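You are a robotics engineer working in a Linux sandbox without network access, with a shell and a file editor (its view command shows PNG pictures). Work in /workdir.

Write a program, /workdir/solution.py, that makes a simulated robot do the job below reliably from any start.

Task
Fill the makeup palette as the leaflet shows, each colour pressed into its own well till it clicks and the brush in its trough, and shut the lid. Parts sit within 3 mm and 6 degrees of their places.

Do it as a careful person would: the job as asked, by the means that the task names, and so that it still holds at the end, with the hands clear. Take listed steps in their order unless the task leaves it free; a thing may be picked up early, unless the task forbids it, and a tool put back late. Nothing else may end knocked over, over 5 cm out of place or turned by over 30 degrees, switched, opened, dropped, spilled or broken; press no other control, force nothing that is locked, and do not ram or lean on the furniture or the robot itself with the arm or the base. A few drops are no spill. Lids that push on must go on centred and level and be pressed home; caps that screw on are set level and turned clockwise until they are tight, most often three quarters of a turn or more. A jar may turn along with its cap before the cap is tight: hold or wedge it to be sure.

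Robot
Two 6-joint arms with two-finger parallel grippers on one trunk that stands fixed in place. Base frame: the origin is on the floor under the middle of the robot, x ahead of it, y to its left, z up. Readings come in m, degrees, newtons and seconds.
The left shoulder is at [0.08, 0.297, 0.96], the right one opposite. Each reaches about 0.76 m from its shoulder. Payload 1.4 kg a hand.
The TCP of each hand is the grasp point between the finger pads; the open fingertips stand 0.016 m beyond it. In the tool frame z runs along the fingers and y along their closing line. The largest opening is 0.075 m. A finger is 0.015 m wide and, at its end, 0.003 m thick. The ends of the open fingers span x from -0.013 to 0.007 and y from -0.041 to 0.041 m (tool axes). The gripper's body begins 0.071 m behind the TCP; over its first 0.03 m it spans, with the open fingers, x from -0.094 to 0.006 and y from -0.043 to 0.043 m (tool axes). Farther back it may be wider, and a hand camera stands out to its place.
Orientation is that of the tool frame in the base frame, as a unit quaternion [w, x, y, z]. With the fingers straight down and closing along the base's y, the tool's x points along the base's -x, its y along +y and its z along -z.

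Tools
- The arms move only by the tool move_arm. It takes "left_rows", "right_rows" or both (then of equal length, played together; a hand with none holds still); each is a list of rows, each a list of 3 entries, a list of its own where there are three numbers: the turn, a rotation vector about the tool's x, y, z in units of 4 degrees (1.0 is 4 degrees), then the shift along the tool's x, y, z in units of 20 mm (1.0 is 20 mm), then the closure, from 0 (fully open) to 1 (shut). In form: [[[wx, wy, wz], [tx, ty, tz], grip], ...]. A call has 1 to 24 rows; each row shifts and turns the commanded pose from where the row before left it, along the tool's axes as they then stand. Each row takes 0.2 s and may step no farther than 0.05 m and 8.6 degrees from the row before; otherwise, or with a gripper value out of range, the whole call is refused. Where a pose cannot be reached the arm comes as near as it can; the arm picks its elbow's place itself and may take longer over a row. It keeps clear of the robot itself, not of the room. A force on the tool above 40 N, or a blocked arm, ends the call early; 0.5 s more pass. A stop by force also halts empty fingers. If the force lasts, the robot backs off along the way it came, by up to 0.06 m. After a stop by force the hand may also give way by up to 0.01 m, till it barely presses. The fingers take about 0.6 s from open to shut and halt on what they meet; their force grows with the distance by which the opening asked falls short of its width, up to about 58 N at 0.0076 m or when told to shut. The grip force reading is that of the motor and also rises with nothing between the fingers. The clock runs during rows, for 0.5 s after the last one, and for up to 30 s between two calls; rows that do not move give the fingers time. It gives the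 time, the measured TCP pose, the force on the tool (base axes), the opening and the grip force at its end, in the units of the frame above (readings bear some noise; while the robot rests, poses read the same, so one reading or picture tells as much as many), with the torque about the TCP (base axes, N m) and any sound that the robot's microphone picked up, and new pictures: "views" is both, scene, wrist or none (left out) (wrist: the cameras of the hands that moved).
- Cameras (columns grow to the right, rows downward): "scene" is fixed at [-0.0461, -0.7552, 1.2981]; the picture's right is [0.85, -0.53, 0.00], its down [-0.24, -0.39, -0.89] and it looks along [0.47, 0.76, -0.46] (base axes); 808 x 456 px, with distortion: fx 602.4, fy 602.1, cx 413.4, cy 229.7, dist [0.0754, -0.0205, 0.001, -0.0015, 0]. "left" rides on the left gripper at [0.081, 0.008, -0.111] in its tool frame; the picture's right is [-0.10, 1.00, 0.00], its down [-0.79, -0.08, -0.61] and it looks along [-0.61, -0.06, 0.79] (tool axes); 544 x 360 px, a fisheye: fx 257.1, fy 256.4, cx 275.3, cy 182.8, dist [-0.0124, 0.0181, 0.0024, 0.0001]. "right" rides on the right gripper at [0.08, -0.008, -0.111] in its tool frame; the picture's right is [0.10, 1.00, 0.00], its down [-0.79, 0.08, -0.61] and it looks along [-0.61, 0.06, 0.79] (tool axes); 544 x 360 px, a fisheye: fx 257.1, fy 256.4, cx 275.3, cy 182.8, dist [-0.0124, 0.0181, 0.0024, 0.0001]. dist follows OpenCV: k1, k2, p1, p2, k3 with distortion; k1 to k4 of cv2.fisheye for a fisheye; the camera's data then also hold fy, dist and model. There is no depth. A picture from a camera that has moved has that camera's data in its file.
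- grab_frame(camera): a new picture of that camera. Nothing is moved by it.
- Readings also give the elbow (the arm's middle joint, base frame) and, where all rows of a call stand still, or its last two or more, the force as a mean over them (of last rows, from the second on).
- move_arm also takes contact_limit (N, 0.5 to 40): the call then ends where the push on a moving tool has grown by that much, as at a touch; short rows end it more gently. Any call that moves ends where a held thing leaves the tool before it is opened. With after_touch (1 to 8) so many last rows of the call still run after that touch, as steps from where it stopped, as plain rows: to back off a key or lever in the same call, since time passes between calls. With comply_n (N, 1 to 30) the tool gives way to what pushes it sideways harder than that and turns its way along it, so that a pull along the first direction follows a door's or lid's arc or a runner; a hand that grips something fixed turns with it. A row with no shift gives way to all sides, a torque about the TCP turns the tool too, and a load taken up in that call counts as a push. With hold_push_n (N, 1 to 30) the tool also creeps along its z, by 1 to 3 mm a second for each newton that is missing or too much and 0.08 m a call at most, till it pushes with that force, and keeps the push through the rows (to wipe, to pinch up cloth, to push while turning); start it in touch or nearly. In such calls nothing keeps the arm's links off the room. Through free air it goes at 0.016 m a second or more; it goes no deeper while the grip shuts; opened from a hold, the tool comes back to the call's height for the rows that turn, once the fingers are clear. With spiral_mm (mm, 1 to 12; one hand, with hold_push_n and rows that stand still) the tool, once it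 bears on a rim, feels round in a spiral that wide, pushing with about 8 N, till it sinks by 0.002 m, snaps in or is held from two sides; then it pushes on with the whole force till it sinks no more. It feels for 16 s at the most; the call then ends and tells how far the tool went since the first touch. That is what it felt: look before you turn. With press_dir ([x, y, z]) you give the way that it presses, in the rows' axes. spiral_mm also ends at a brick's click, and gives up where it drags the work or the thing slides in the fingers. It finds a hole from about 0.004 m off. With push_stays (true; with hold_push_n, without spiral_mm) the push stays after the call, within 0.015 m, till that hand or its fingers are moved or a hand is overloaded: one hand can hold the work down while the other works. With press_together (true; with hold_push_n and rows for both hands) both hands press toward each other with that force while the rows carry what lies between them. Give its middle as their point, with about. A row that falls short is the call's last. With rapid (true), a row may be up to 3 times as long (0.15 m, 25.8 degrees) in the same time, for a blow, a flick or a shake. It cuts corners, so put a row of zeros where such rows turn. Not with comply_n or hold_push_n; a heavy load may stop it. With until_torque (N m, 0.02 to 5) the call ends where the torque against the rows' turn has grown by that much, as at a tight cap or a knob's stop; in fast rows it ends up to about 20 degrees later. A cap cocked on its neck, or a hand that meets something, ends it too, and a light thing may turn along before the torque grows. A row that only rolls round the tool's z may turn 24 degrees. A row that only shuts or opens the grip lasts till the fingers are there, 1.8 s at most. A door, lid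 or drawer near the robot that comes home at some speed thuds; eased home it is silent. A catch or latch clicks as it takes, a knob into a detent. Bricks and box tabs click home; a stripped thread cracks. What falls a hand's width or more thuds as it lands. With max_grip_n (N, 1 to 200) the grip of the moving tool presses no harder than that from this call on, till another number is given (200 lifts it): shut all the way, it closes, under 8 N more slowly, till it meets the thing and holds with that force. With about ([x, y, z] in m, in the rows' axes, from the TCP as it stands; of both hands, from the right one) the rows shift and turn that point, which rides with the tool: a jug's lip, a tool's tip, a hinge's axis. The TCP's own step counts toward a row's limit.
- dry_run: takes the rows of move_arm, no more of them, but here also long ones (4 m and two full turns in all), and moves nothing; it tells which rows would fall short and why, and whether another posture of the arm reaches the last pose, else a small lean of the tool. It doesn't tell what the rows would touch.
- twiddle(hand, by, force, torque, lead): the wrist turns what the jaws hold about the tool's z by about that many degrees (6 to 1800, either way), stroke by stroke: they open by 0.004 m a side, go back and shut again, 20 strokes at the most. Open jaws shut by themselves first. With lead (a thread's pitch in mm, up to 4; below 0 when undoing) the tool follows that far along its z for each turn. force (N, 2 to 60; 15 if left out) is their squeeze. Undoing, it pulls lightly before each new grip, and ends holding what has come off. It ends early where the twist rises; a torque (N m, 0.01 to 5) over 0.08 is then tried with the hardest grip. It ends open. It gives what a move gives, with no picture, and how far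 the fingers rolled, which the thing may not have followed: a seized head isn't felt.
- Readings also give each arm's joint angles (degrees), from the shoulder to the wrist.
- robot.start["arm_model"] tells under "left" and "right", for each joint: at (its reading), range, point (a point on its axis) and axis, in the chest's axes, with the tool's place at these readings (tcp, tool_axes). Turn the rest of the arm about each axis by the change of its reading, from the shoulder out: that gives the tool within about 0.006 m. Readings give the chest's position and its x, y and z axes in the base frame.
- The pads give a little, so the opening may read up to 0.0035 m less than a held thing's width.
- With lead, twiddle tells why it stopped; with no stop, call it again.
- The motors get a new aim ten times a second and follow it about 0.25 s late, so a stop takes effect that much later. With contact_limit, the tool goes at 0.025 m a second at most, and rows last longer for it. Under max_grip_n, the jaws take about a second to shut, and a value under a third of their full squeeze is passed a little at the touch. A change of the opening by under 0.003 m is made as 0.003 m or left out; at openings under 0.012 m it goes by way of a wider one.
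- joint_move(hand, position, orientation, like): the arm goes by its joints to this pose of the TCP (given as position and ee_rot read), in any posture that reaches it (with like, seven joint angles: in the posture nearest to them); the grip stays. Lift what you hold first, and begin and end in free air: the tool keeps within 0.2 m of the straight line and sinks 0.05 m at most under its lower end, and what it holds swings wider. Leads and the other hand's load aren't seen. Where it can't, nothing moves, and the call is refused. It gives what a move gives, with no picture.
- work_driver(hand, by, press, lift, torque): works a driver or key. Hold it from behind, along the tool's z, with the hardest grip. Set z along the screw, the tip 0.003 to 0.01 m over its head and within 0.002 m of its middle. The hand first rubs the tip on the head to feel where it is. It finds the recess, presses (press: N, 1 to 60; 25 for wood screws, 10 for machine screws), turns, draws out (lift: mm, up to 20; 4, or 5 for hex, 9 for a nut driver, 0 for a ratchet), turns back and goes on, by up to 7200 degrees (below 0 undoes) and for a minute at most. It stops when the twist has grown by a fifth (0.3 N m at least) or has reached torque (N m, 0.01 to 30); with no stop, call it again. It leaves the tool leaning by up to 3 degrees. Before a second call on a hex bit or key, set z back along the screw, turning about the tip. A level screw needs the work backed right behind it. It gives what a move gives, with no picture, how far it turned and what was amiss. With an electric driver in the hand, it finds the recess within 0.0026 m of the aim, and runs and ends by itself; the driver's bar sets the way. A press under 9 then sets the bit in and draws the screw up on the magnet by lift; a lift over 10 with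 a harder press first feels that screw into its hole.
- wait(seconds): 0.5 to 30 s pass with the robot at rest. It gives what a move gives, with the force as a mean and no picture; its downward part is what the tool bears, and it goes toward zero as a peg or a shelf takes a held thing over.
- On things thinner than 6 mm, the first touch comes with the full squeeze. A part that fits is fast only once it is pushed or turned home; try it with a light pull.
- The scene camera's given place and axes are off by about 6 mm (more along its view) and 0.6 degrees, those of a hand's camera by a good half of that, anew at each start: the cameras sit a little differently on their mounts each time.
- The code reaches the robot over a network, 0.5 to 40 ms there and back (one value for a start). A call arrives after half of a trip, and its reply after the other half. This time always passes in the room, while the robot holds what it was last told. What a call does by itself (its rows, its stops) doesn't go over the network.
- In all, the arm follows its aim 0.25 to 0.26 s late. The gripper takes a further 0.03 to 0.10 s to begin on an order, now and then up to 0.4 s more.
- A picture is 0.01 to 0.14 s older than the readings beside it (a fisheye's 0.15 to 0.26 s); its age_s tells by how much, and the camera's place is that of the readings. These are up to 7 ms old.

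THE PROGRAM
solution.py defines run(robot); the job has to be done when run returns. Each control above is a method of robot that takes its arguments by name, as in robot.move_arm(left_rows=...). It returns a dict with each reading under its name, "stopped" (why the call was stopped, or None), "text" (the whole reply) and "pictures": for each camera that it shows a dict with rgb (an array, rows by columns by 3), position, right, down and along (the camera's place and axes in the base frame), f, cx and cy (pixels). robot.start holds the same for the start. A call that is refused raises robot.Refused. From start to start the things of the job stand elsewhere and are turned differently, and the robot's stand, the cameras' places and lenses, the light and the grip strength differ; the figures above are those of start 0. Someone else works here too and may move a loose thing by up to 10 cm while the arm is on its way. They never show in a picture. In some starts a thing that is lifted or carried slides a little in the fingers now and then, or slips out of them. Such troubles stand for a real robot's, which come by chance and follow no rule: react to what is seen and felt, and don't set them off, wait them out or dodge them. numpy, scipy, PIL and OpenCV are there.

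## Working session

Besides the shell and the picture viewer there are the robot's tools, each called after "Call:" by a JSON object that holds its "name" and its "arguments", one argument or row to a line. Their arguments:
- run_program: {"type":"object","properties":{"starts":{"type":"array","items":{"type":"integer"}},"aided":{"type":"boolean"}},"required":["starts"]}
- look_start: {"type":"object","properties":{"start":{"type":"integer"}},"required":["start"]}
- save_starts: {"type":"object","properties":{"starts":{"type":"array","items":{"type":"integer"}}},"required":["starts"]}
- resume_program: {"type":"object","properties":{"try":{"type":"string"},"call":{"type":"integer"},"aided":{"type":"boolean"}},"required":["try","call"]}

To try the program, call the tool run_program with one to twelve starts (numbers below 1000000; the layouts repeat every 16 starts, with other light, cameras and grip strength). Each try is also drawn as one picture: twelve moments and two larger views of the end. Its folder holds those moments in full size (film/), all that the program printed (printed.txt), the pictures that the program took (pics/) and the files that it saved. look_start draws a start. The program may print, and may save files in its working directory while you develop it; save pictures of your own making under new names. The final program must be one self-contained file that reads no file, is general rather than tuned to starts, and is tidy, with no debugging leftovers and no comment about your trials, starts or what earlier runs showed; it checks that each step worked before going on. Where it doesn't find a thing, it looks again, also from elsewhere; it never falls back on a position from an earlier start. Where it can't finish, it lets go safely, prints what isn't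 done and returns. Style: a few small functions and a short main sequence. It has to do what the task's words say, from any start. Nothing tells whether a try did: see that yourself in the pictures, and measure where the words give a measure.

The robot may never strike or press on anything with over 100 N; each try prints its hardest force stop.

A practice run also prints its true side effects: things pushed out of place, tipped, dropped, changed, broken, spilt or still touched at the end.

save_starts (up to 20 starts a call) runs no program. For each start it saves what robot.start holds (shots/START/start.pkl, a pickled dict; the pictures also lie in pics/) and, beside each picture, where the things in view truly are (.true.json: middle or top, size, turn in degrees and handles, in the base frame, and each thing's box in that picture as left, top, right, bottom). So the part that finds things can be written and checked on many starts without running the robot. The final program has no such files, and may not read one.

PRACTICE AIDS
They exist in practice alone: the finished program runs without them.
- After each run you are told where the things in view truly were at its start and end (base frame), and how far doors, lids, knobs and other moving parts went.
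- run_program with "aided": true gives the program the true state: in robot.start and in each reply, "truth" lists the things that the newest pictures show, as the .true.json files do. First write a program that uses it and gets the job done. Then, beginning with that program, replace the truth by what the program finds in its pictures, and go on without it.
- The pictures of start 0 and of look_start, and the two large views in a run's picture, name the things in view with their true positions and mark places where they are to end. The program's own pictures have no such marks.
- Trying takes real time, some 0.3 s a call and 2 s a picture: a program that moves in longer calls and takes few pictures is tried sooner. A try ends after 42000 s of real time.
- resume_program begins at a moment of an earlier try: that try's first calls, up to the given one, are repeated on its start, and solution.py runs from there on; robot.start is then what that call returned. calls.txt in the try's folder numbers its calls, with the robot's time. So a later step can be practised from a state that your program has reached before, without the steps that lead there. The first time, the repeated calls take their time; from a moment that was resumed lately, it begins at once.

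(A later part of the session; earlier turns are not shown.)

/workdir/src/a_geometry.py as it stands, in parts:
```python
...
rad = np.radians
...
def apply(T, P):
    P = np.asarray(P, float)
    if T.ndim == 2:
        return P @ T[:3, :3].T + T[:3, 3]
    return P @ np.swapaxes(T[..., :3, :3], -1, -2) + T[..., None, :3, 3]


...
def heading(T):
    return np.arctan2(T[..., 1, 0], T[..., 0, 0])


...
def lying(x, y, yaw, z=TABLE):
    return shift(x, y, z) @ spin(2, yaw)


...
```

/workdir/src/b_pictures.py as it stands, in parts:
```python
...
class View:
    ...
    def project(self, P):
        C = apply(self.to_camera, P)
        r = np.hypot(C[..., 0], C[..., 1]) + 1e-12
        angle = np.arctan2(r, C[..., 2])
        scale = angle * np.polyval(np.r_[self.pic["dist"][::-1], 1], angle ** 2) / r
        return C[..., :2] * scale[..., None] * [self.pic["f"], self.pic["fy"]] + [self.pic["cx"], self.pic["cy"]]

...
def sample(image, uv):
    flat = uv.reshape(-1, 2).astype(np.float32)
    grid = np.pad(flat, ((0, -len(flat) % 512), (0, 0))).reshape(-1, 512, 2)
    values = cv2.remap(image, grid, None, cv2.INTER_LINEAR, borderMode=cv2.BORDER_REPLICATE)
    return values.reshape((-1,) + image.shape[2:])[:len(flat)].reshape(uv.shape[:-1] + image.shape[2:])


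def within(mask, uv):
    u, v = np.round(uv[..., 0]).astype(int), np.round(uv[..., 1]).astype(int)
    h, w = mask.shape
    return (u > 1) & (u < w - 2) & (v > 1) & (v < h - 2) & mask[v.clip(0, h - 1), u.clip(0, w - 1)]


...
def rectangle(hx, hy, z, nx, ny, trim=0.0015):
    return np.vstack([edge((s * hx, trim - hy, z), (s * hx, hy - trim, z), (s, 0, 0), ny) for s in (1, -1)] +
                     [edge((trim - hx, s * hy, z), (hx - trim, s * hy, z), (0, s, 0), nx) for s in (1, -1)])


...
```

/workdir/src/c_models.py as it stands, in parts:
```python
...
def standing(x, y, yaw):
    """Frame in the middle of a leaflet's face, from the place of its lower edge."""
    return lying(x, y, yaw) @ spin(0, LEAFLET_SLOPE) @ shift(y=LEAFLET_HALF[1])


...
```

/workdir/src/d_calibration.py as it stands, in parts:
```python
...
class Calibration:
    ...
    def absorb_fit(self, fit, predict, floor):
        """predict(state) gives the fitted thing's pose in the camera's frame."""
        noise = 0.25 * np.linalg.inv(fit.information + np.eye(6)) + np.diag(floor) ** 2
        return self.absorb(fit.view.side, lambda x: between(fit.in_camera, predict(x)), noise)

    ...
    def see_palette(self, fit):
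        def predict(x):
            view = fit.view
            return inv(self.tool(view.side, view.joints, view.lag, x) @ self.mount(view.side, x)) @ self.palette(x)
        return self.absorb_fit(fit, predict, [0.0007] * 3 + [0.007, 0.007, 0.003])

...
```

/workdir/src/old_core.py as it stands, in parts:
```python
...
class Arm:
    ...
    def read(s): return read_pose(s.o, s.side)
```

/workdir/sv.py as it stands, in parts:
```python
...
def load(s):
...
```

```bash
cd /workdir && python3 - <<'EOF'
s=open('src/d_calibration.py').read()
s=s.replace("        return self.absorb_fit(fit, predict, [0.0007] * 3 + [0.007, 0.007, 0.003])","        floor = 0.0005 + 0.003 * np.linalg.norm(fit.in_camera[:3, 3])\n        return self.absorb_fit(fit, predict, [floor] * 3 + [0.008, 0.008, 0.004])")
open('src/d_calibration.py','w').write(s)
EOF
export OMP_NUM_THREADS=1 OPENBLAS_NUM_THREADS=1; python3 sv.py | cut -c1-24 | tr '\n' ';'; cat > t2.py <<'EOF'
from sv import *
rows=[]
for s in (16,19,37,39,41,42,44,46,47):
    cal,V,TR=pickle.load(open(f'/tmp/sv{s}.pkl','rb'));row=[]
    for t in TR:
        if 'pan' not in t['name'] and 'brush' not in t['name']: continue
        c=np.array(t['centre']);vs=[v for v in V if within(v.open,v.project(c+np.array([[.02,0,0],[-.02,0,0],[0,.02,0],[0,-.02,0]]))).all()]
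        if not vs: row.append(np.zeros((112,112,3),np.uint8));continue
        v=min(vs,key=lambda v:np.linalg.norm(v.eye-c));u=v.project(c);r=28 if 'pan' in t['name'] else 45
        a=cv2.getRectSubPix(v.pic['rgb'],(2*r,2*r),tuple(map(float,u)))[::-1,::-1,::-1].astype(np.float32)*190/np.percentile(v.grey[v.open],70)
        row.append(cv2.resize(np.clip(a,0,255).astype(np.uint8),(112,112),interpolation=cv2.INTER_CUBIC))
    rows.append(np.hstack(row[:13]))
cv2.imwrite('v/a.png',np.vstack(rows))
EOF
python3 t2.py
```

```text
16 True [ 6. -2.] 0.1 l1;17 True [-1. -1.] -0.0 r;18 True [-0. -4.] -0.9 r;19 True [ 5. -1.] 0.3 l0;20 True [-7. -7.] -0.6 r;22 True [2. 3.] 1.0 l1.0;37 True [ 1. -1.] 1.0 r0;39 True [-1. -4.] 0.1 r0;41 True [-3. -9.] -1.9 r;42 True [9. 5.] 0.8 r0.9;44 True [13. -4.] -1.0 r;45 True [3. 3.] 0.7 r0.9;46 True [7. 6.] 0.3 r0.9;47 True [11.  2.] 0.7 r0;
```

View /workdir/v/a.png

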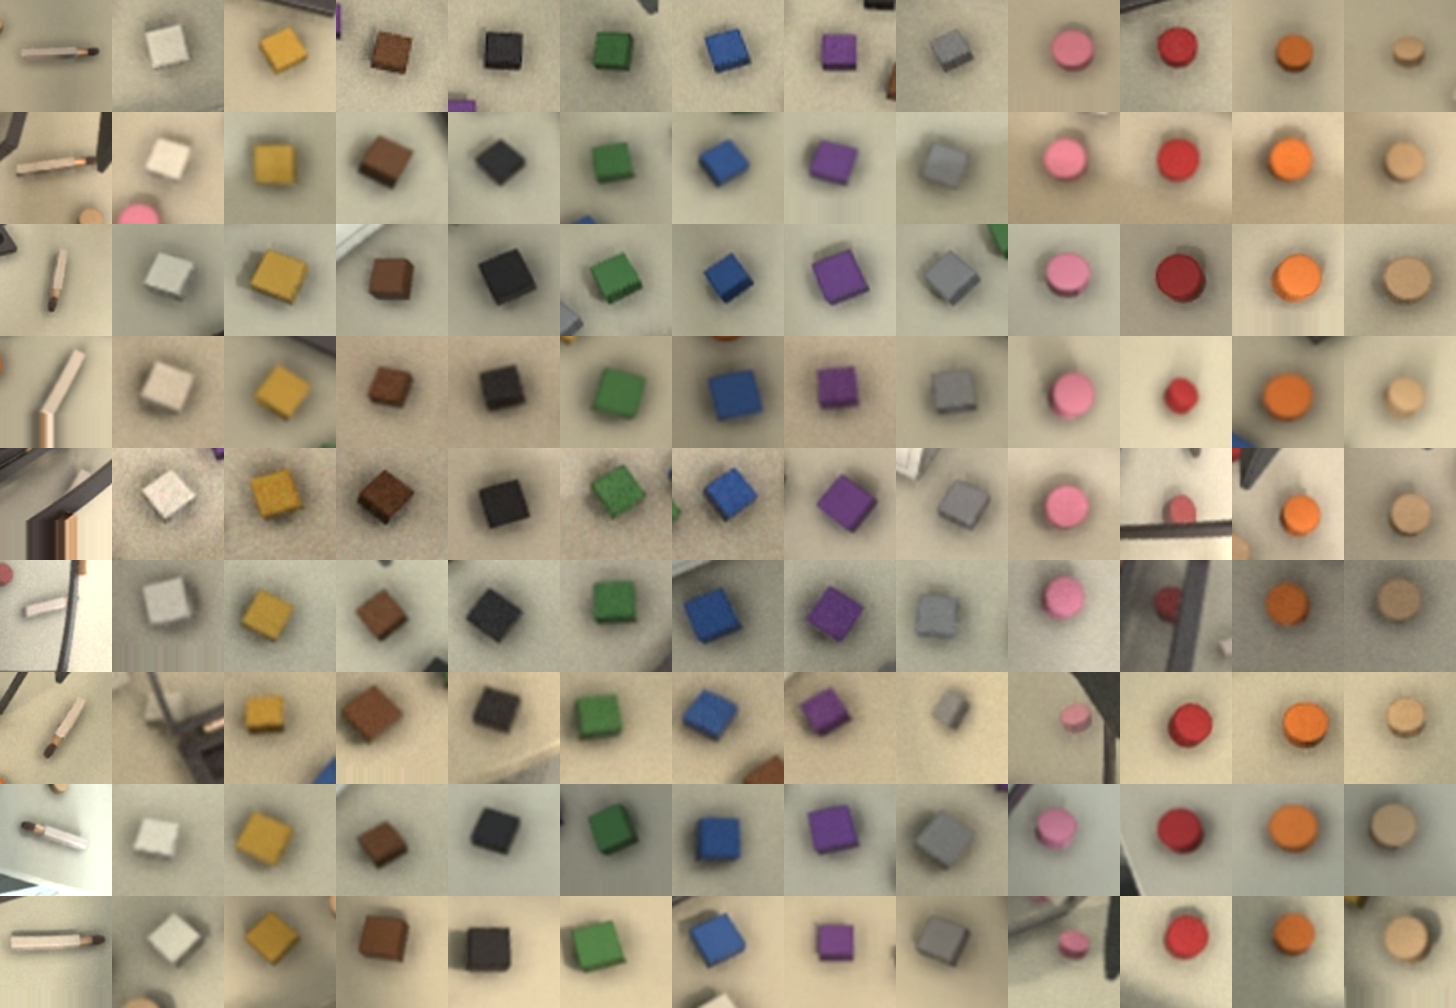

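```bash
cd /workdir
cat > t2.py <<'EOF'
from sv import *
ims=[]
for s in (17,18,41,47):
    cal,V,TR=pickle.load(open(f'/tmp/sv{s}.pkl','rb'))
    t=[t for t in TR if 'leaflet' in t['name']][0];T=lying(*t['centre'][:2],rad(t['yaw']));L=standing(*apply(T,(0,-.0965,0))[:2],heading(T))
    y,x=np.mgrid[.18:-.18:-.0008,-.24:.24:.0008];P=apply(L,np.stack([x,y,0*x],-1))
    sc=lambda v:within(v.open,v.project(P[::10,::10])).mean()/np.linalg.norm(v.eye-L[:3,3])**2
    v=max(V,key=sc);a=sample(v.pic['rgb'].astype(np.float32),v.project(P))[:,:,::-1];a=np.clip(a*220/np.percentile(a,85),0,255).astype(np.uint8).copy()
    cv2.rectangle(a,(37,25),(562,425),(0,255,0));ims.append(a)
cv2.imwrite('v/a.png',np.vstack([np.hstack(ims[:2]),np.hstack(ims[2:])]))
EOF
python3 t2.py
```

```text
(no output)
```

View /workdir/v/a.png

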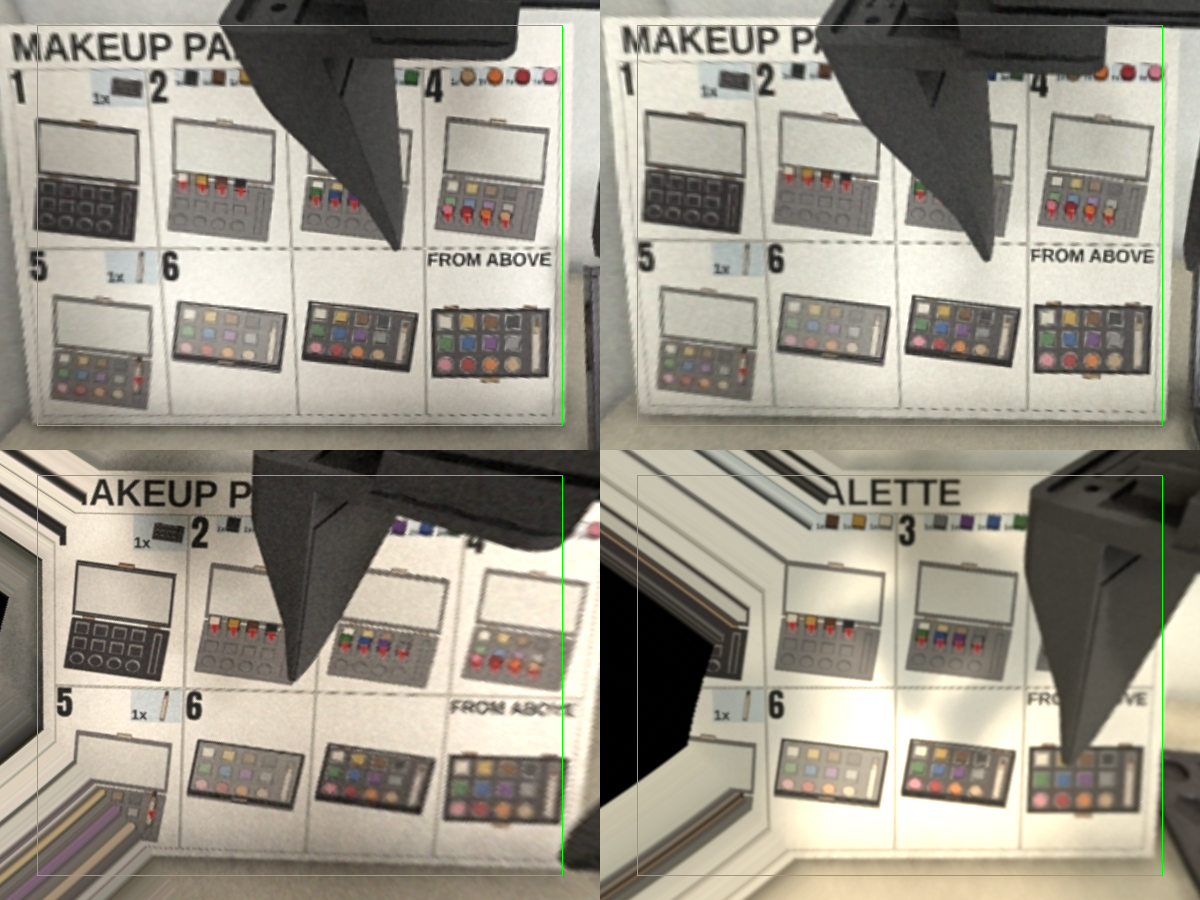

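```bash
cd /workdir; ls; wc -l src/*
```

```text
__pycache__
build.sh
cal.py
dev.py
fing.py
geo.py
intr.py
kin.py
lay.py
mont.py
ov.py
pics
runs
shots
solution.py
src
start0
sv.py
t1.py
t2.py
v
  158 src/a_geometry.py
  135 src/b_pictures.py
   71 src/c_models.py
   32 src/collect.py
   83 src/d_calibration.py
  117 src/e_arm.py
   14 src/exp.py
  118 src/f_room.py
  250 src/g_plan.py
   74 src/h_see.py
   79 src/old_core.py
   88 src/old_vis.py
   84 src/z_exp.py
   63 src/z_exp2.py
    8 src/z_exp3.py
   30 src/z_help.py
    8 src/z_probe.py
   83 src/zz_exp8.txt
 1495 total
```

```bash
cd /workdir; cat src/a_geometry.py src/b_pictures.py src/c_models.py
```

```text
"""Fill a makeup palette as its leaflet shows, then shut the lid."""
import itertools

import cv2
import numpy as np
from scipy.optimize import linear_sum_assignment
from scipy.spatial.transform import Rotation

rad = np.radians

# ---------------------------------------------------------------- frames

def turn(v):
    return Rotation.from_rotvec(v).as_matrix()


def rotvec(R):
    return Rotation.from_matrix(R).as_rotvec()


def frame(R=np.eye(3), p=(0, 0, 0)):
    """4x4 pose; stacks of rotations or positions give a stack of poses."""
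    R, p = np.asarray(R, float), np.asarray(p, float)
    T = np.zeros(np.broadcast_shapes(R.shape[:-2], p.shape[:-1]) + (4, 4))
    T[..., :3, :3], T[..., :3, 3], T[..., 3, 3] = R, p, 1
    return T


def shift(x=0.0, y=0.0, z=0.0):
    return frame(p=(x, y, z))


def spin(axis, angle):
    """Pose(s) turned about the x, y or z axis (0, 1, 2)."""
    angle = np.asarray(angle, float)
    T = np.tile(np.eye(4), angle.shape + (1, 1))
    i, j = (axis + 1) % 3, (axis + 2) % 3
    T[..., i, i] = T[..., j, j] = np.cos(angle)
    T[..., j, i], T[..., i, j] = np.sin(angle), -np.sin(angle)
    return T


def inv(T):
    R = np.swapaxes(T[..., :3, :3], -1, -2)
    return frame(R, -(R @ T[..., :3, 3:])[..., 0])


def apply(T, P):
    P = np.asarray(P, float)
    if T.ndim == 2:
        return P @ T[:3, :3].T + T[:3, 3]
    return P @ np.swapaxes(T[..., :3, :3], -1, -2) + T[..., None, :3, 3]


def nudge(T, d):
    return T @ frame(turn(d[3:]), d[:3])


def between(A, B):
    """Shift and turn from pose A to pose B, in A's axes."""
    D = inv(A) @ B
    return np.r_[D[:3, 3], rotvec(D[:3, :3])]


def blend(A, B, f):
    d = between(A, B)
    return nudge(A, f * d)


def unit(v):
    return v / (np.linalg.norm(v, axis=-1, keepdims=True) + 1e-12)


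def wrap(angle, period=2 * np.pi):
    return (angle + period / 2) % period - period / 2


def heading(T):
    return np.arctan2(T[..., 1, 0], T[..., 0, 0])


def gap(A, B):
    """Distance between two poses as seen from above."""
    return np.linalg.norm(A[..., :2, 3] - B[..., :2, 3], axis=-1)


TABLE = 0.74
DOWN = np.diag([-1.0, 1, -1, 1])


def lying(x, y, yaw, z=TABLE):
    return shift(x, y, z) @ spin(2, yaw)


def levelled(T, z=TABLE):
    return lying(T[0, 3], T[1, 3], heading(T), z)


def pointing(yaw, tilt):
    """Tool axes with the fingers down, leaning by tilt toward the heading yaw."""
    return spin(2, yaw) @ spin(1, -np.asarray(tilt)) @ DOWN


# ---------------------------------------------------------------- the arms' kinematics

SIDES = ("left", "right")
SHOULDER = {"left": np.array([0.06, 0.3, 0.96]), "right": np.array([0.06, -0.3, 0.96])}
JOINT_AXES = (2, 1, 1, 1, 0, 2)
JOINT_STEPS = np.array([[0, 0, 0], [0.02, 0, 0], [0, 0, 0.264], [0.245, 0, 0.06], [0, 0, -0.074], [0, 0, 0]])
WRIST_TO_TOOL = shift(-0.044, 0, -0.1663) @ DOWN
JOINT_LOW, JOINT_HIGH = rad([-100, -80, -60, -172, -78, -112]), rad([100, 112, 80, -4, 78, 112])


def links(side, q):
    """Frames of the six joints and of the tool."""
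    T, out = frame(p=SHOULDER[side]), []
    for j, (axis, step) in enumerate(zip(JOINT_AXES, JOINT_STEPS)):
        T = T @ frame(p=step) @ spin(axis, q[..., j])
        out.append(T)
    return out + [T @ WRIST_TO_TOOL]


def sweeps(joints, point):
    """Velocity of a point of the hand for each joint's turn."""
    return np.stack([np.cross(T[..., :3, axis], point - T[..., :3, 3]) for T, axis in zip(joints, JOINT_AXES)], -2)


def forward(side, q):
    return links(side, q)[-1]


def inverse(side, T):
    """Joint angles for the tool pose(s); out of reach, the elbow comes out straight."""
    W = T @ inv(WRIST_TO_TOOL)
    w = W[..., :3, 3] - SHOULDER[side]
    swing = np.arctan2(w[..., 1], w[..., 0])
    R = spin(2, -swing) @ W
    pitch = np.arctan2(R[..., 0, 2], R[..., 2, 2])
    r = np.hypot(w[..., 0], w[..., 1]) + 0.074 * np.sin(pitch) - 0.02
    h = w[..., 2] + 0.074 * np.cos(pitch)
    upper, fore = 0.264, np.hypot(0.245, 0.06)
    bend = np.arccos(np.clip((r * r + h * h - upper ** 2 - fore ** 2) / (2 * upper * fore), -1, 1))
    lift = np.arctan2(r, h) - np.arctan2(fore * np.sin(bend), upper + fore * np.cos(bend))
    elbow = bend - np.arctan2(0.245, 0.06)
    return np.stack([swing, lift, elbow, pitch - lift - elbow, -np.arcsin(np.clip(R[..., 1, 2], -1, 1)),
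                     np.arctan2(R[..., 1, 0], R[..., 1, 1])], -1)


def joint_room(q):
    """Angle left to the nearest end of a joint's range; below 0 the pose is out of reach."""
    return np.minimum(q - JOINT_LOW, JOINT_HIGH - q).min(-1)


def read_pose(reply, side):
    w, x, y, z = reply[side + "_ee_rot"]
    return frame(Rotation.from_quat([x, y, z, w]).as_matrix(), reply[side + "_position"])


# ---------------------------------------------------------------- pictures

def camera_pose(pic):
    axes = np.array([pic["right"], pic["down"], pic["along"]], float).T
    return frame(Rotation.from_matrix(axes).as_matrix(), pic["position"])


def finger_corners(opening):
    """Corners of each of the two fingers in the tool frame."""
    slices = ((0.016, (-0.002, 0.007), 0.003), (-0.01, (-0.022, 0.007), 0.011), (-0.061, (-0.092, 0.007), 0.025))
    one = np.array([[x, opening / 2 + y, z] for z, xs, thick in slices for x in xs for y in (0, thick)])
    return one, one * [1, -1, 1]


class View:
    """A hand camera's picture, with the poses of camera and tool in the base frame."""

    def __init__(self, pic, side, joints, lag, opening, calibration):
        self.pic, self.side, self.joints, self.lag, self.opening = pic, side, joints, lag, opening
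        self.rgb = cv2.GaussianBlur(pic["rgb"].astype(np.float32), (0, 0), 0.7)
        self.grey = self.rgb.mean(2)
        v, u = np.indices(self.grey.shape)
        self.lens = np.hypot(u - pic["cx"], v - pic["cy"]) < 1.03 * pic["f"]
        self.place(calibration)

    def place(self, calibration):
        self.tool = calibration.tool(self.side, self.joints, self.lag)
        self.camera = self.tool @ calibration.mount(self.side)
        self.to_camera, self.eye = inv(self.camera), self.camera[:3, 3]
        body = list(itertools.product((0.008, -0.09), (-0.046, 0.046), (-0.06, -0.13)))
        parts = [apply(self.tool, P) for P in (*finger_corners(self.opening), body)]
        self.open = self.lens & ~self.cover(parts, 4)

    def project(self, P):
        C = apply(self.to_camera, P)
        r = np.hypot(C[..., 0], C[..., 1]) + 1e-12
        angle = np.arctan2(r, C[..., 2])
        scale = angle * np.polyval(np.r_[self.pic["dist"][::-1], 1], angle ** 2) / r
        return C[..., :2] * scale[..., None] * [self.pic["f"], self.pic["fy"]] + [self.pic["cx"], self.pic["cy"]]

    def cover(self, bodies, margin=0):
        """Mask of the pixels that convex bodies, given by their corners, take up."""
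        mask = np.zeros(self.grey.shape, np.uint8)
        for P in bodies:
            hull = cv2.convexHull(np.clip(self.project(P), -2000, 2000).astype(np.float32))
            cv2.fillConvexPoly(mask, np.round(hull).astype(np.int32), 1)
        return cv2.dilate(mask, cv2.getStructuringElement(cv2.MORPH_ELLIPSE, (2 * margin + 1,) * 2)) > 0


def sample(image, uv):
    flat = uv.reshape(-1, 2).astype(np.float32)
    grid = np.pad(flat, ((0, -len(flat) % 512), (0, 0))).reshape(-1, 512, 2)
    values = cv2.remap(image, grid, None, cv2.INTER_LINEAR, borderMode=cv2.BORDER_REPLICATE)
    return values.reshape((-1,) + image.shape[2:])[:len(flat)].reshape(uv.shape[:-1] + image.shape[2:])


def within(mask, uv):
    u, v = np.round(uv[..., 0]).astype(int), np.round(uv[..., 1]).astype(int)
    h, w = mask.shape
    return (u > 1) & (u < w - 2) & (v > 1) & (v < h - 2) & mask[v.clip(0, h - 1), u.clip(0, w - 1)]


def edge(a, b, outward, count):
    """Rows of (point, direction, outward normal) along a straight edge."""
    a, b = np.array(a, float), np.array(b, float)
    P = a + ((np.arange(count) + 0.5) / count)[:, None] * (b - a)
    return np.hstack([P, np.tile(unit(b - a), (count, 1)), np.tile(outward, (count, 1))])


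def rectangle(hx, hy, z, nx, ny, trim=0.0015):
    return np.vstack([edge((s * hx, trim - hy, z), (s * hx, hy - trim, z), (s, 0, 0), ny) for s in (1, -1)] +
                     [edge((trim - hx, s * hy, z), (hx - trim, s * hy, z), (0, s, 0), nx) for s in (1, -1)])


def circle(radius, z, count):
    a = (np.arange(count) + 0.5) * 2 * np.pi / count
    c, s, o = np.cos(a), np.sin(a), np.zeros(count)
    return np.c_[radius * c, radius * s, o + z, -s, c, o, c, s, o]


def facing(edges, eye):
    return ((eye - edges[:, :3]) * edges[:, 6:9]).sum(1) > 0


def edges_in_picture(view, T, edges):
    """Pixels, outward normals and tangents of a model's edges at the pose T."""
    uv, along, out = (view.project(apply(T, edges[:, :3] + 1e-4 * d)) for d in (0, edges[:, 3:6], edges[:, 6:9]))
    tangent = unit(along - uv)
    normal = tangent[..., ::-1] * [1, -1]
    return uv, normal * np.sign(((out - uv) * normal).sum(-1, keepdims=True)), tangent


def nearest_steps(image, uv, normal, tangent, reach):
    """Offset and contrast of the clearest step near each pixel: to lighter in a grey image, any in a colour one."""
    s = np.arange(-reach - 1, reach + 1.01, 0.5)
    line = uv[:, None] + s[None, :, None] * normal[:, None]
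    profile = sum(sample(image, line + k * tangent[:, None]) for k in (-1.2, 0, 1.2)) / 3
    step = (profile[:, 2:] - profile[:, :-2]) / (profile.mean(1, keepdims=True) + 12)
    step = np.sqrt((step ** 2).mean(2)) if image.ndim == 3 else step
    peak = (step[:, 1:-1] >= step[:, :-2]) & (step[:, 1:-1] > step[:, 2:])
    score = np.where(peak, step[:, 1:-1], 0) * np.exp(-0.5 * (s[2:-2] / reach) ** 2)
    i = score.argmax(1) + 1
    a, b, c = (step[np.arange(len(i)), i + k] for k in (-1, 0, 1))
    offset = s[i + 1] + 0.25 * np.clip((a - c) / np.minimum(a - 2 * b + c, -1e-6), -1, 1)
    return offset, np.where(score.max(1) > 0, b, 0)


class Fit:
    """Pose of an edge model in a view. model(eye, reach) gives its edges; spread is the doubt about the start."""

    def __init__(self, view, image, mask, model, start, spread, reaches):
        prior = np.diag((0.5 / np.asarray(spread)) ** 2)
        self.view, self.pose = view, start
        for reach in reaches:
            edges = model(apply(inv(self.pose), view.eye), reach)
            uv, normal, tangent = edges_in_picture(view, self.pose, edges)
            seen = within(mask, uv)
            offset, contrast = nearest_steps(image, uv, normal, tangent, reach)
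            found, trust = uv + offset[:, None] * normal, seen * np.clip(contrast / 0.04, 0, 1) ** 2
            for k in range(3):
                poses = self.pose @ SMALL_MOVES
                pixels = view.project(apply(poses, edges[:, :3]))
                miss = ((found - pixels[0]) * normal).sum(1)
                J = ((pixels[1:] - pixels[0]) * normal).sum(2) / 1e-5
                weighted = J * trust / (1 + (miss * (1.5 + k) / reach) ** 2)
                self.information = weighted @ J.T
                pull = weighted @ miss - prior @ between(start, self.pose)
                self.pose = nudge(self.pose, np.linalg.solve(self.information + prior, pull))
        self.edges, self.seen, self.contrast, self.in_camera = edges, seen, contrast, view.to_camera @ self.pose
        self.matched = seen & (trust > 0.25) & (np.abs(miss) < 1)
        self.quality = self.matched.sum() / max(seen.sum(), 1)


SMALL_MOVES = np.array([np.eye(4)] + [nudge(np.eye(4), 1e-5 * d) for d in np.eye(6)])

# ---------------------------------------------------------------- shapes of the things
# Each thing's frame lies in the middle of its underside. The palette's x runs toward the trough, its y toward the hinge.

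PALETTE_HALF, PALETTE_TOP, WELL_FLOOR = (0.12, 0.072), 0.012, 0.006
HINGE, LID_LENGTH, LID_THICKNESS, LID_OPEN = (0.075, 0.012), 0.15, 0.02, rad(118)
WELLS = [(-0.092 + 0.046 * column, y) for y in (0.044, 0.0, -0.0447) for column in range(4)] + [(0.094, -0.001)]
HALF = {"square": (0.014, 0.014), "round": (0.015, 0.015), "brush": (0.055, 0.0065)}
HEIGHT = 0.013
SHAPES = ["square"] * 8 + ["round"] * 4 + ["brush"]
LEAFLET_HALF, LEAFLET_SLOPE = (0.21, 0.16), rad(55)
LEAFLET_FOOT = np.array([[x, -LEAFLET_HALF[1], 0] for x in (-LEAFLET_HALF[0], LEAFLET_HALF[0])])


def standing(x, y, yaw):
    """Frame in the middle of a leaflet's face, from the place of its lower edge."""
    return lying(x, y, yaw) @ spin(0, LEAFLET_SLOPE) @ shift(y=LEAFLET_HALF[1])


def well_frame(palette, k):
    """Frame in the middle of a well's rim, with x toward the hinge."""
    return palette @ shift(*WELLS[k], PALETTE_TOP) @ spin(2, np.pi / 2)


def box_corners(hx, hy, low, high):
    return np.array(list(itertools.product((-hx, hx), (-hy, hy), (low, high))))


def corners(shape):
    if shape == "round":
        return np.vstack([circle(HALF[shape][0], z, 12)[:, :3] for z in (0, HEIGHT)])
    return box_corners(*HALF[shape], 0, HEIGHT)


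def well_rim(k):
    rim = {"square": rectangle(0.01464, 0.01464, PALETTE_TOP, 6, 6), "round": circle(0.0163, PALETTE_TOP, 24),
           "brush": rectangle(0.0074, 0.0568, PALETTE_TOP, 2, 20)}[SHAPES[k]]
    rim[:, :2] += WELLS[k]
    return rim


RIMS = [well_rim(k) for k in range(len(WELLS))]


def palette_edges(eye, empty):
    """The outline, but for its hinge side, and the rims of the empty wells."""
    outline = rectangle(0.1192, 0.0715, PALETTE_TOP, 46, 28, 0.003)
    outline[facing(outline, eye), 2] = 0
    return np.vstack([outline[outline[:, 7] < 0.5]] + [RIMS[k] for k in empty])


def pan_edges(shape, eye):
    hx, hy = HALF[shape]
    top, foot = (circle(hx, z, 40) if shape == "round" else rectangle(hx, hy, z, 10, 10) for z in (HEIGHT, 0))
    parts = [top, foot[facing(foot, eye)]]
    if shape == "square":
        for sx, sy in itertools.product((-1, 1), repeat=2):
            if (sx * eye[0] > hx) != (sy * eye[1] > hy):
                parts.append(edge((sx * hx, sy * hy, 0.003), (sx * hx, sy * hy, HEIGHT - 0.002), (sx, sy, 0), 3))
    return np.vstack(parts)


def finger_edges(opening):
    """The fingers' outline as their own camera sees it, in the tool frame."""
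    w = opening / 2
    return np.vstack([part for s in (1, -1) for part in (
        edge((0.007, s * (w + 0.002), 0.013), (0.007, s * (w + 0.0055), -0.006), (0, s, 0), 12),
        edge((0.007, s * (w + 0.0117), -0.025), (0.007, s * (w + 0.0221), -0.05), (0, s, 0), 12),
        edge((-0.0097, s * w, 0.012), (-0.0317, s * w, -0.02), (0, -s, 0), 14),
        edge((0.007, s * (w + 0.0005), 0.013), (0.007, s * (w + 0.002), 0.013), (0, 0, 1), 2))])
```

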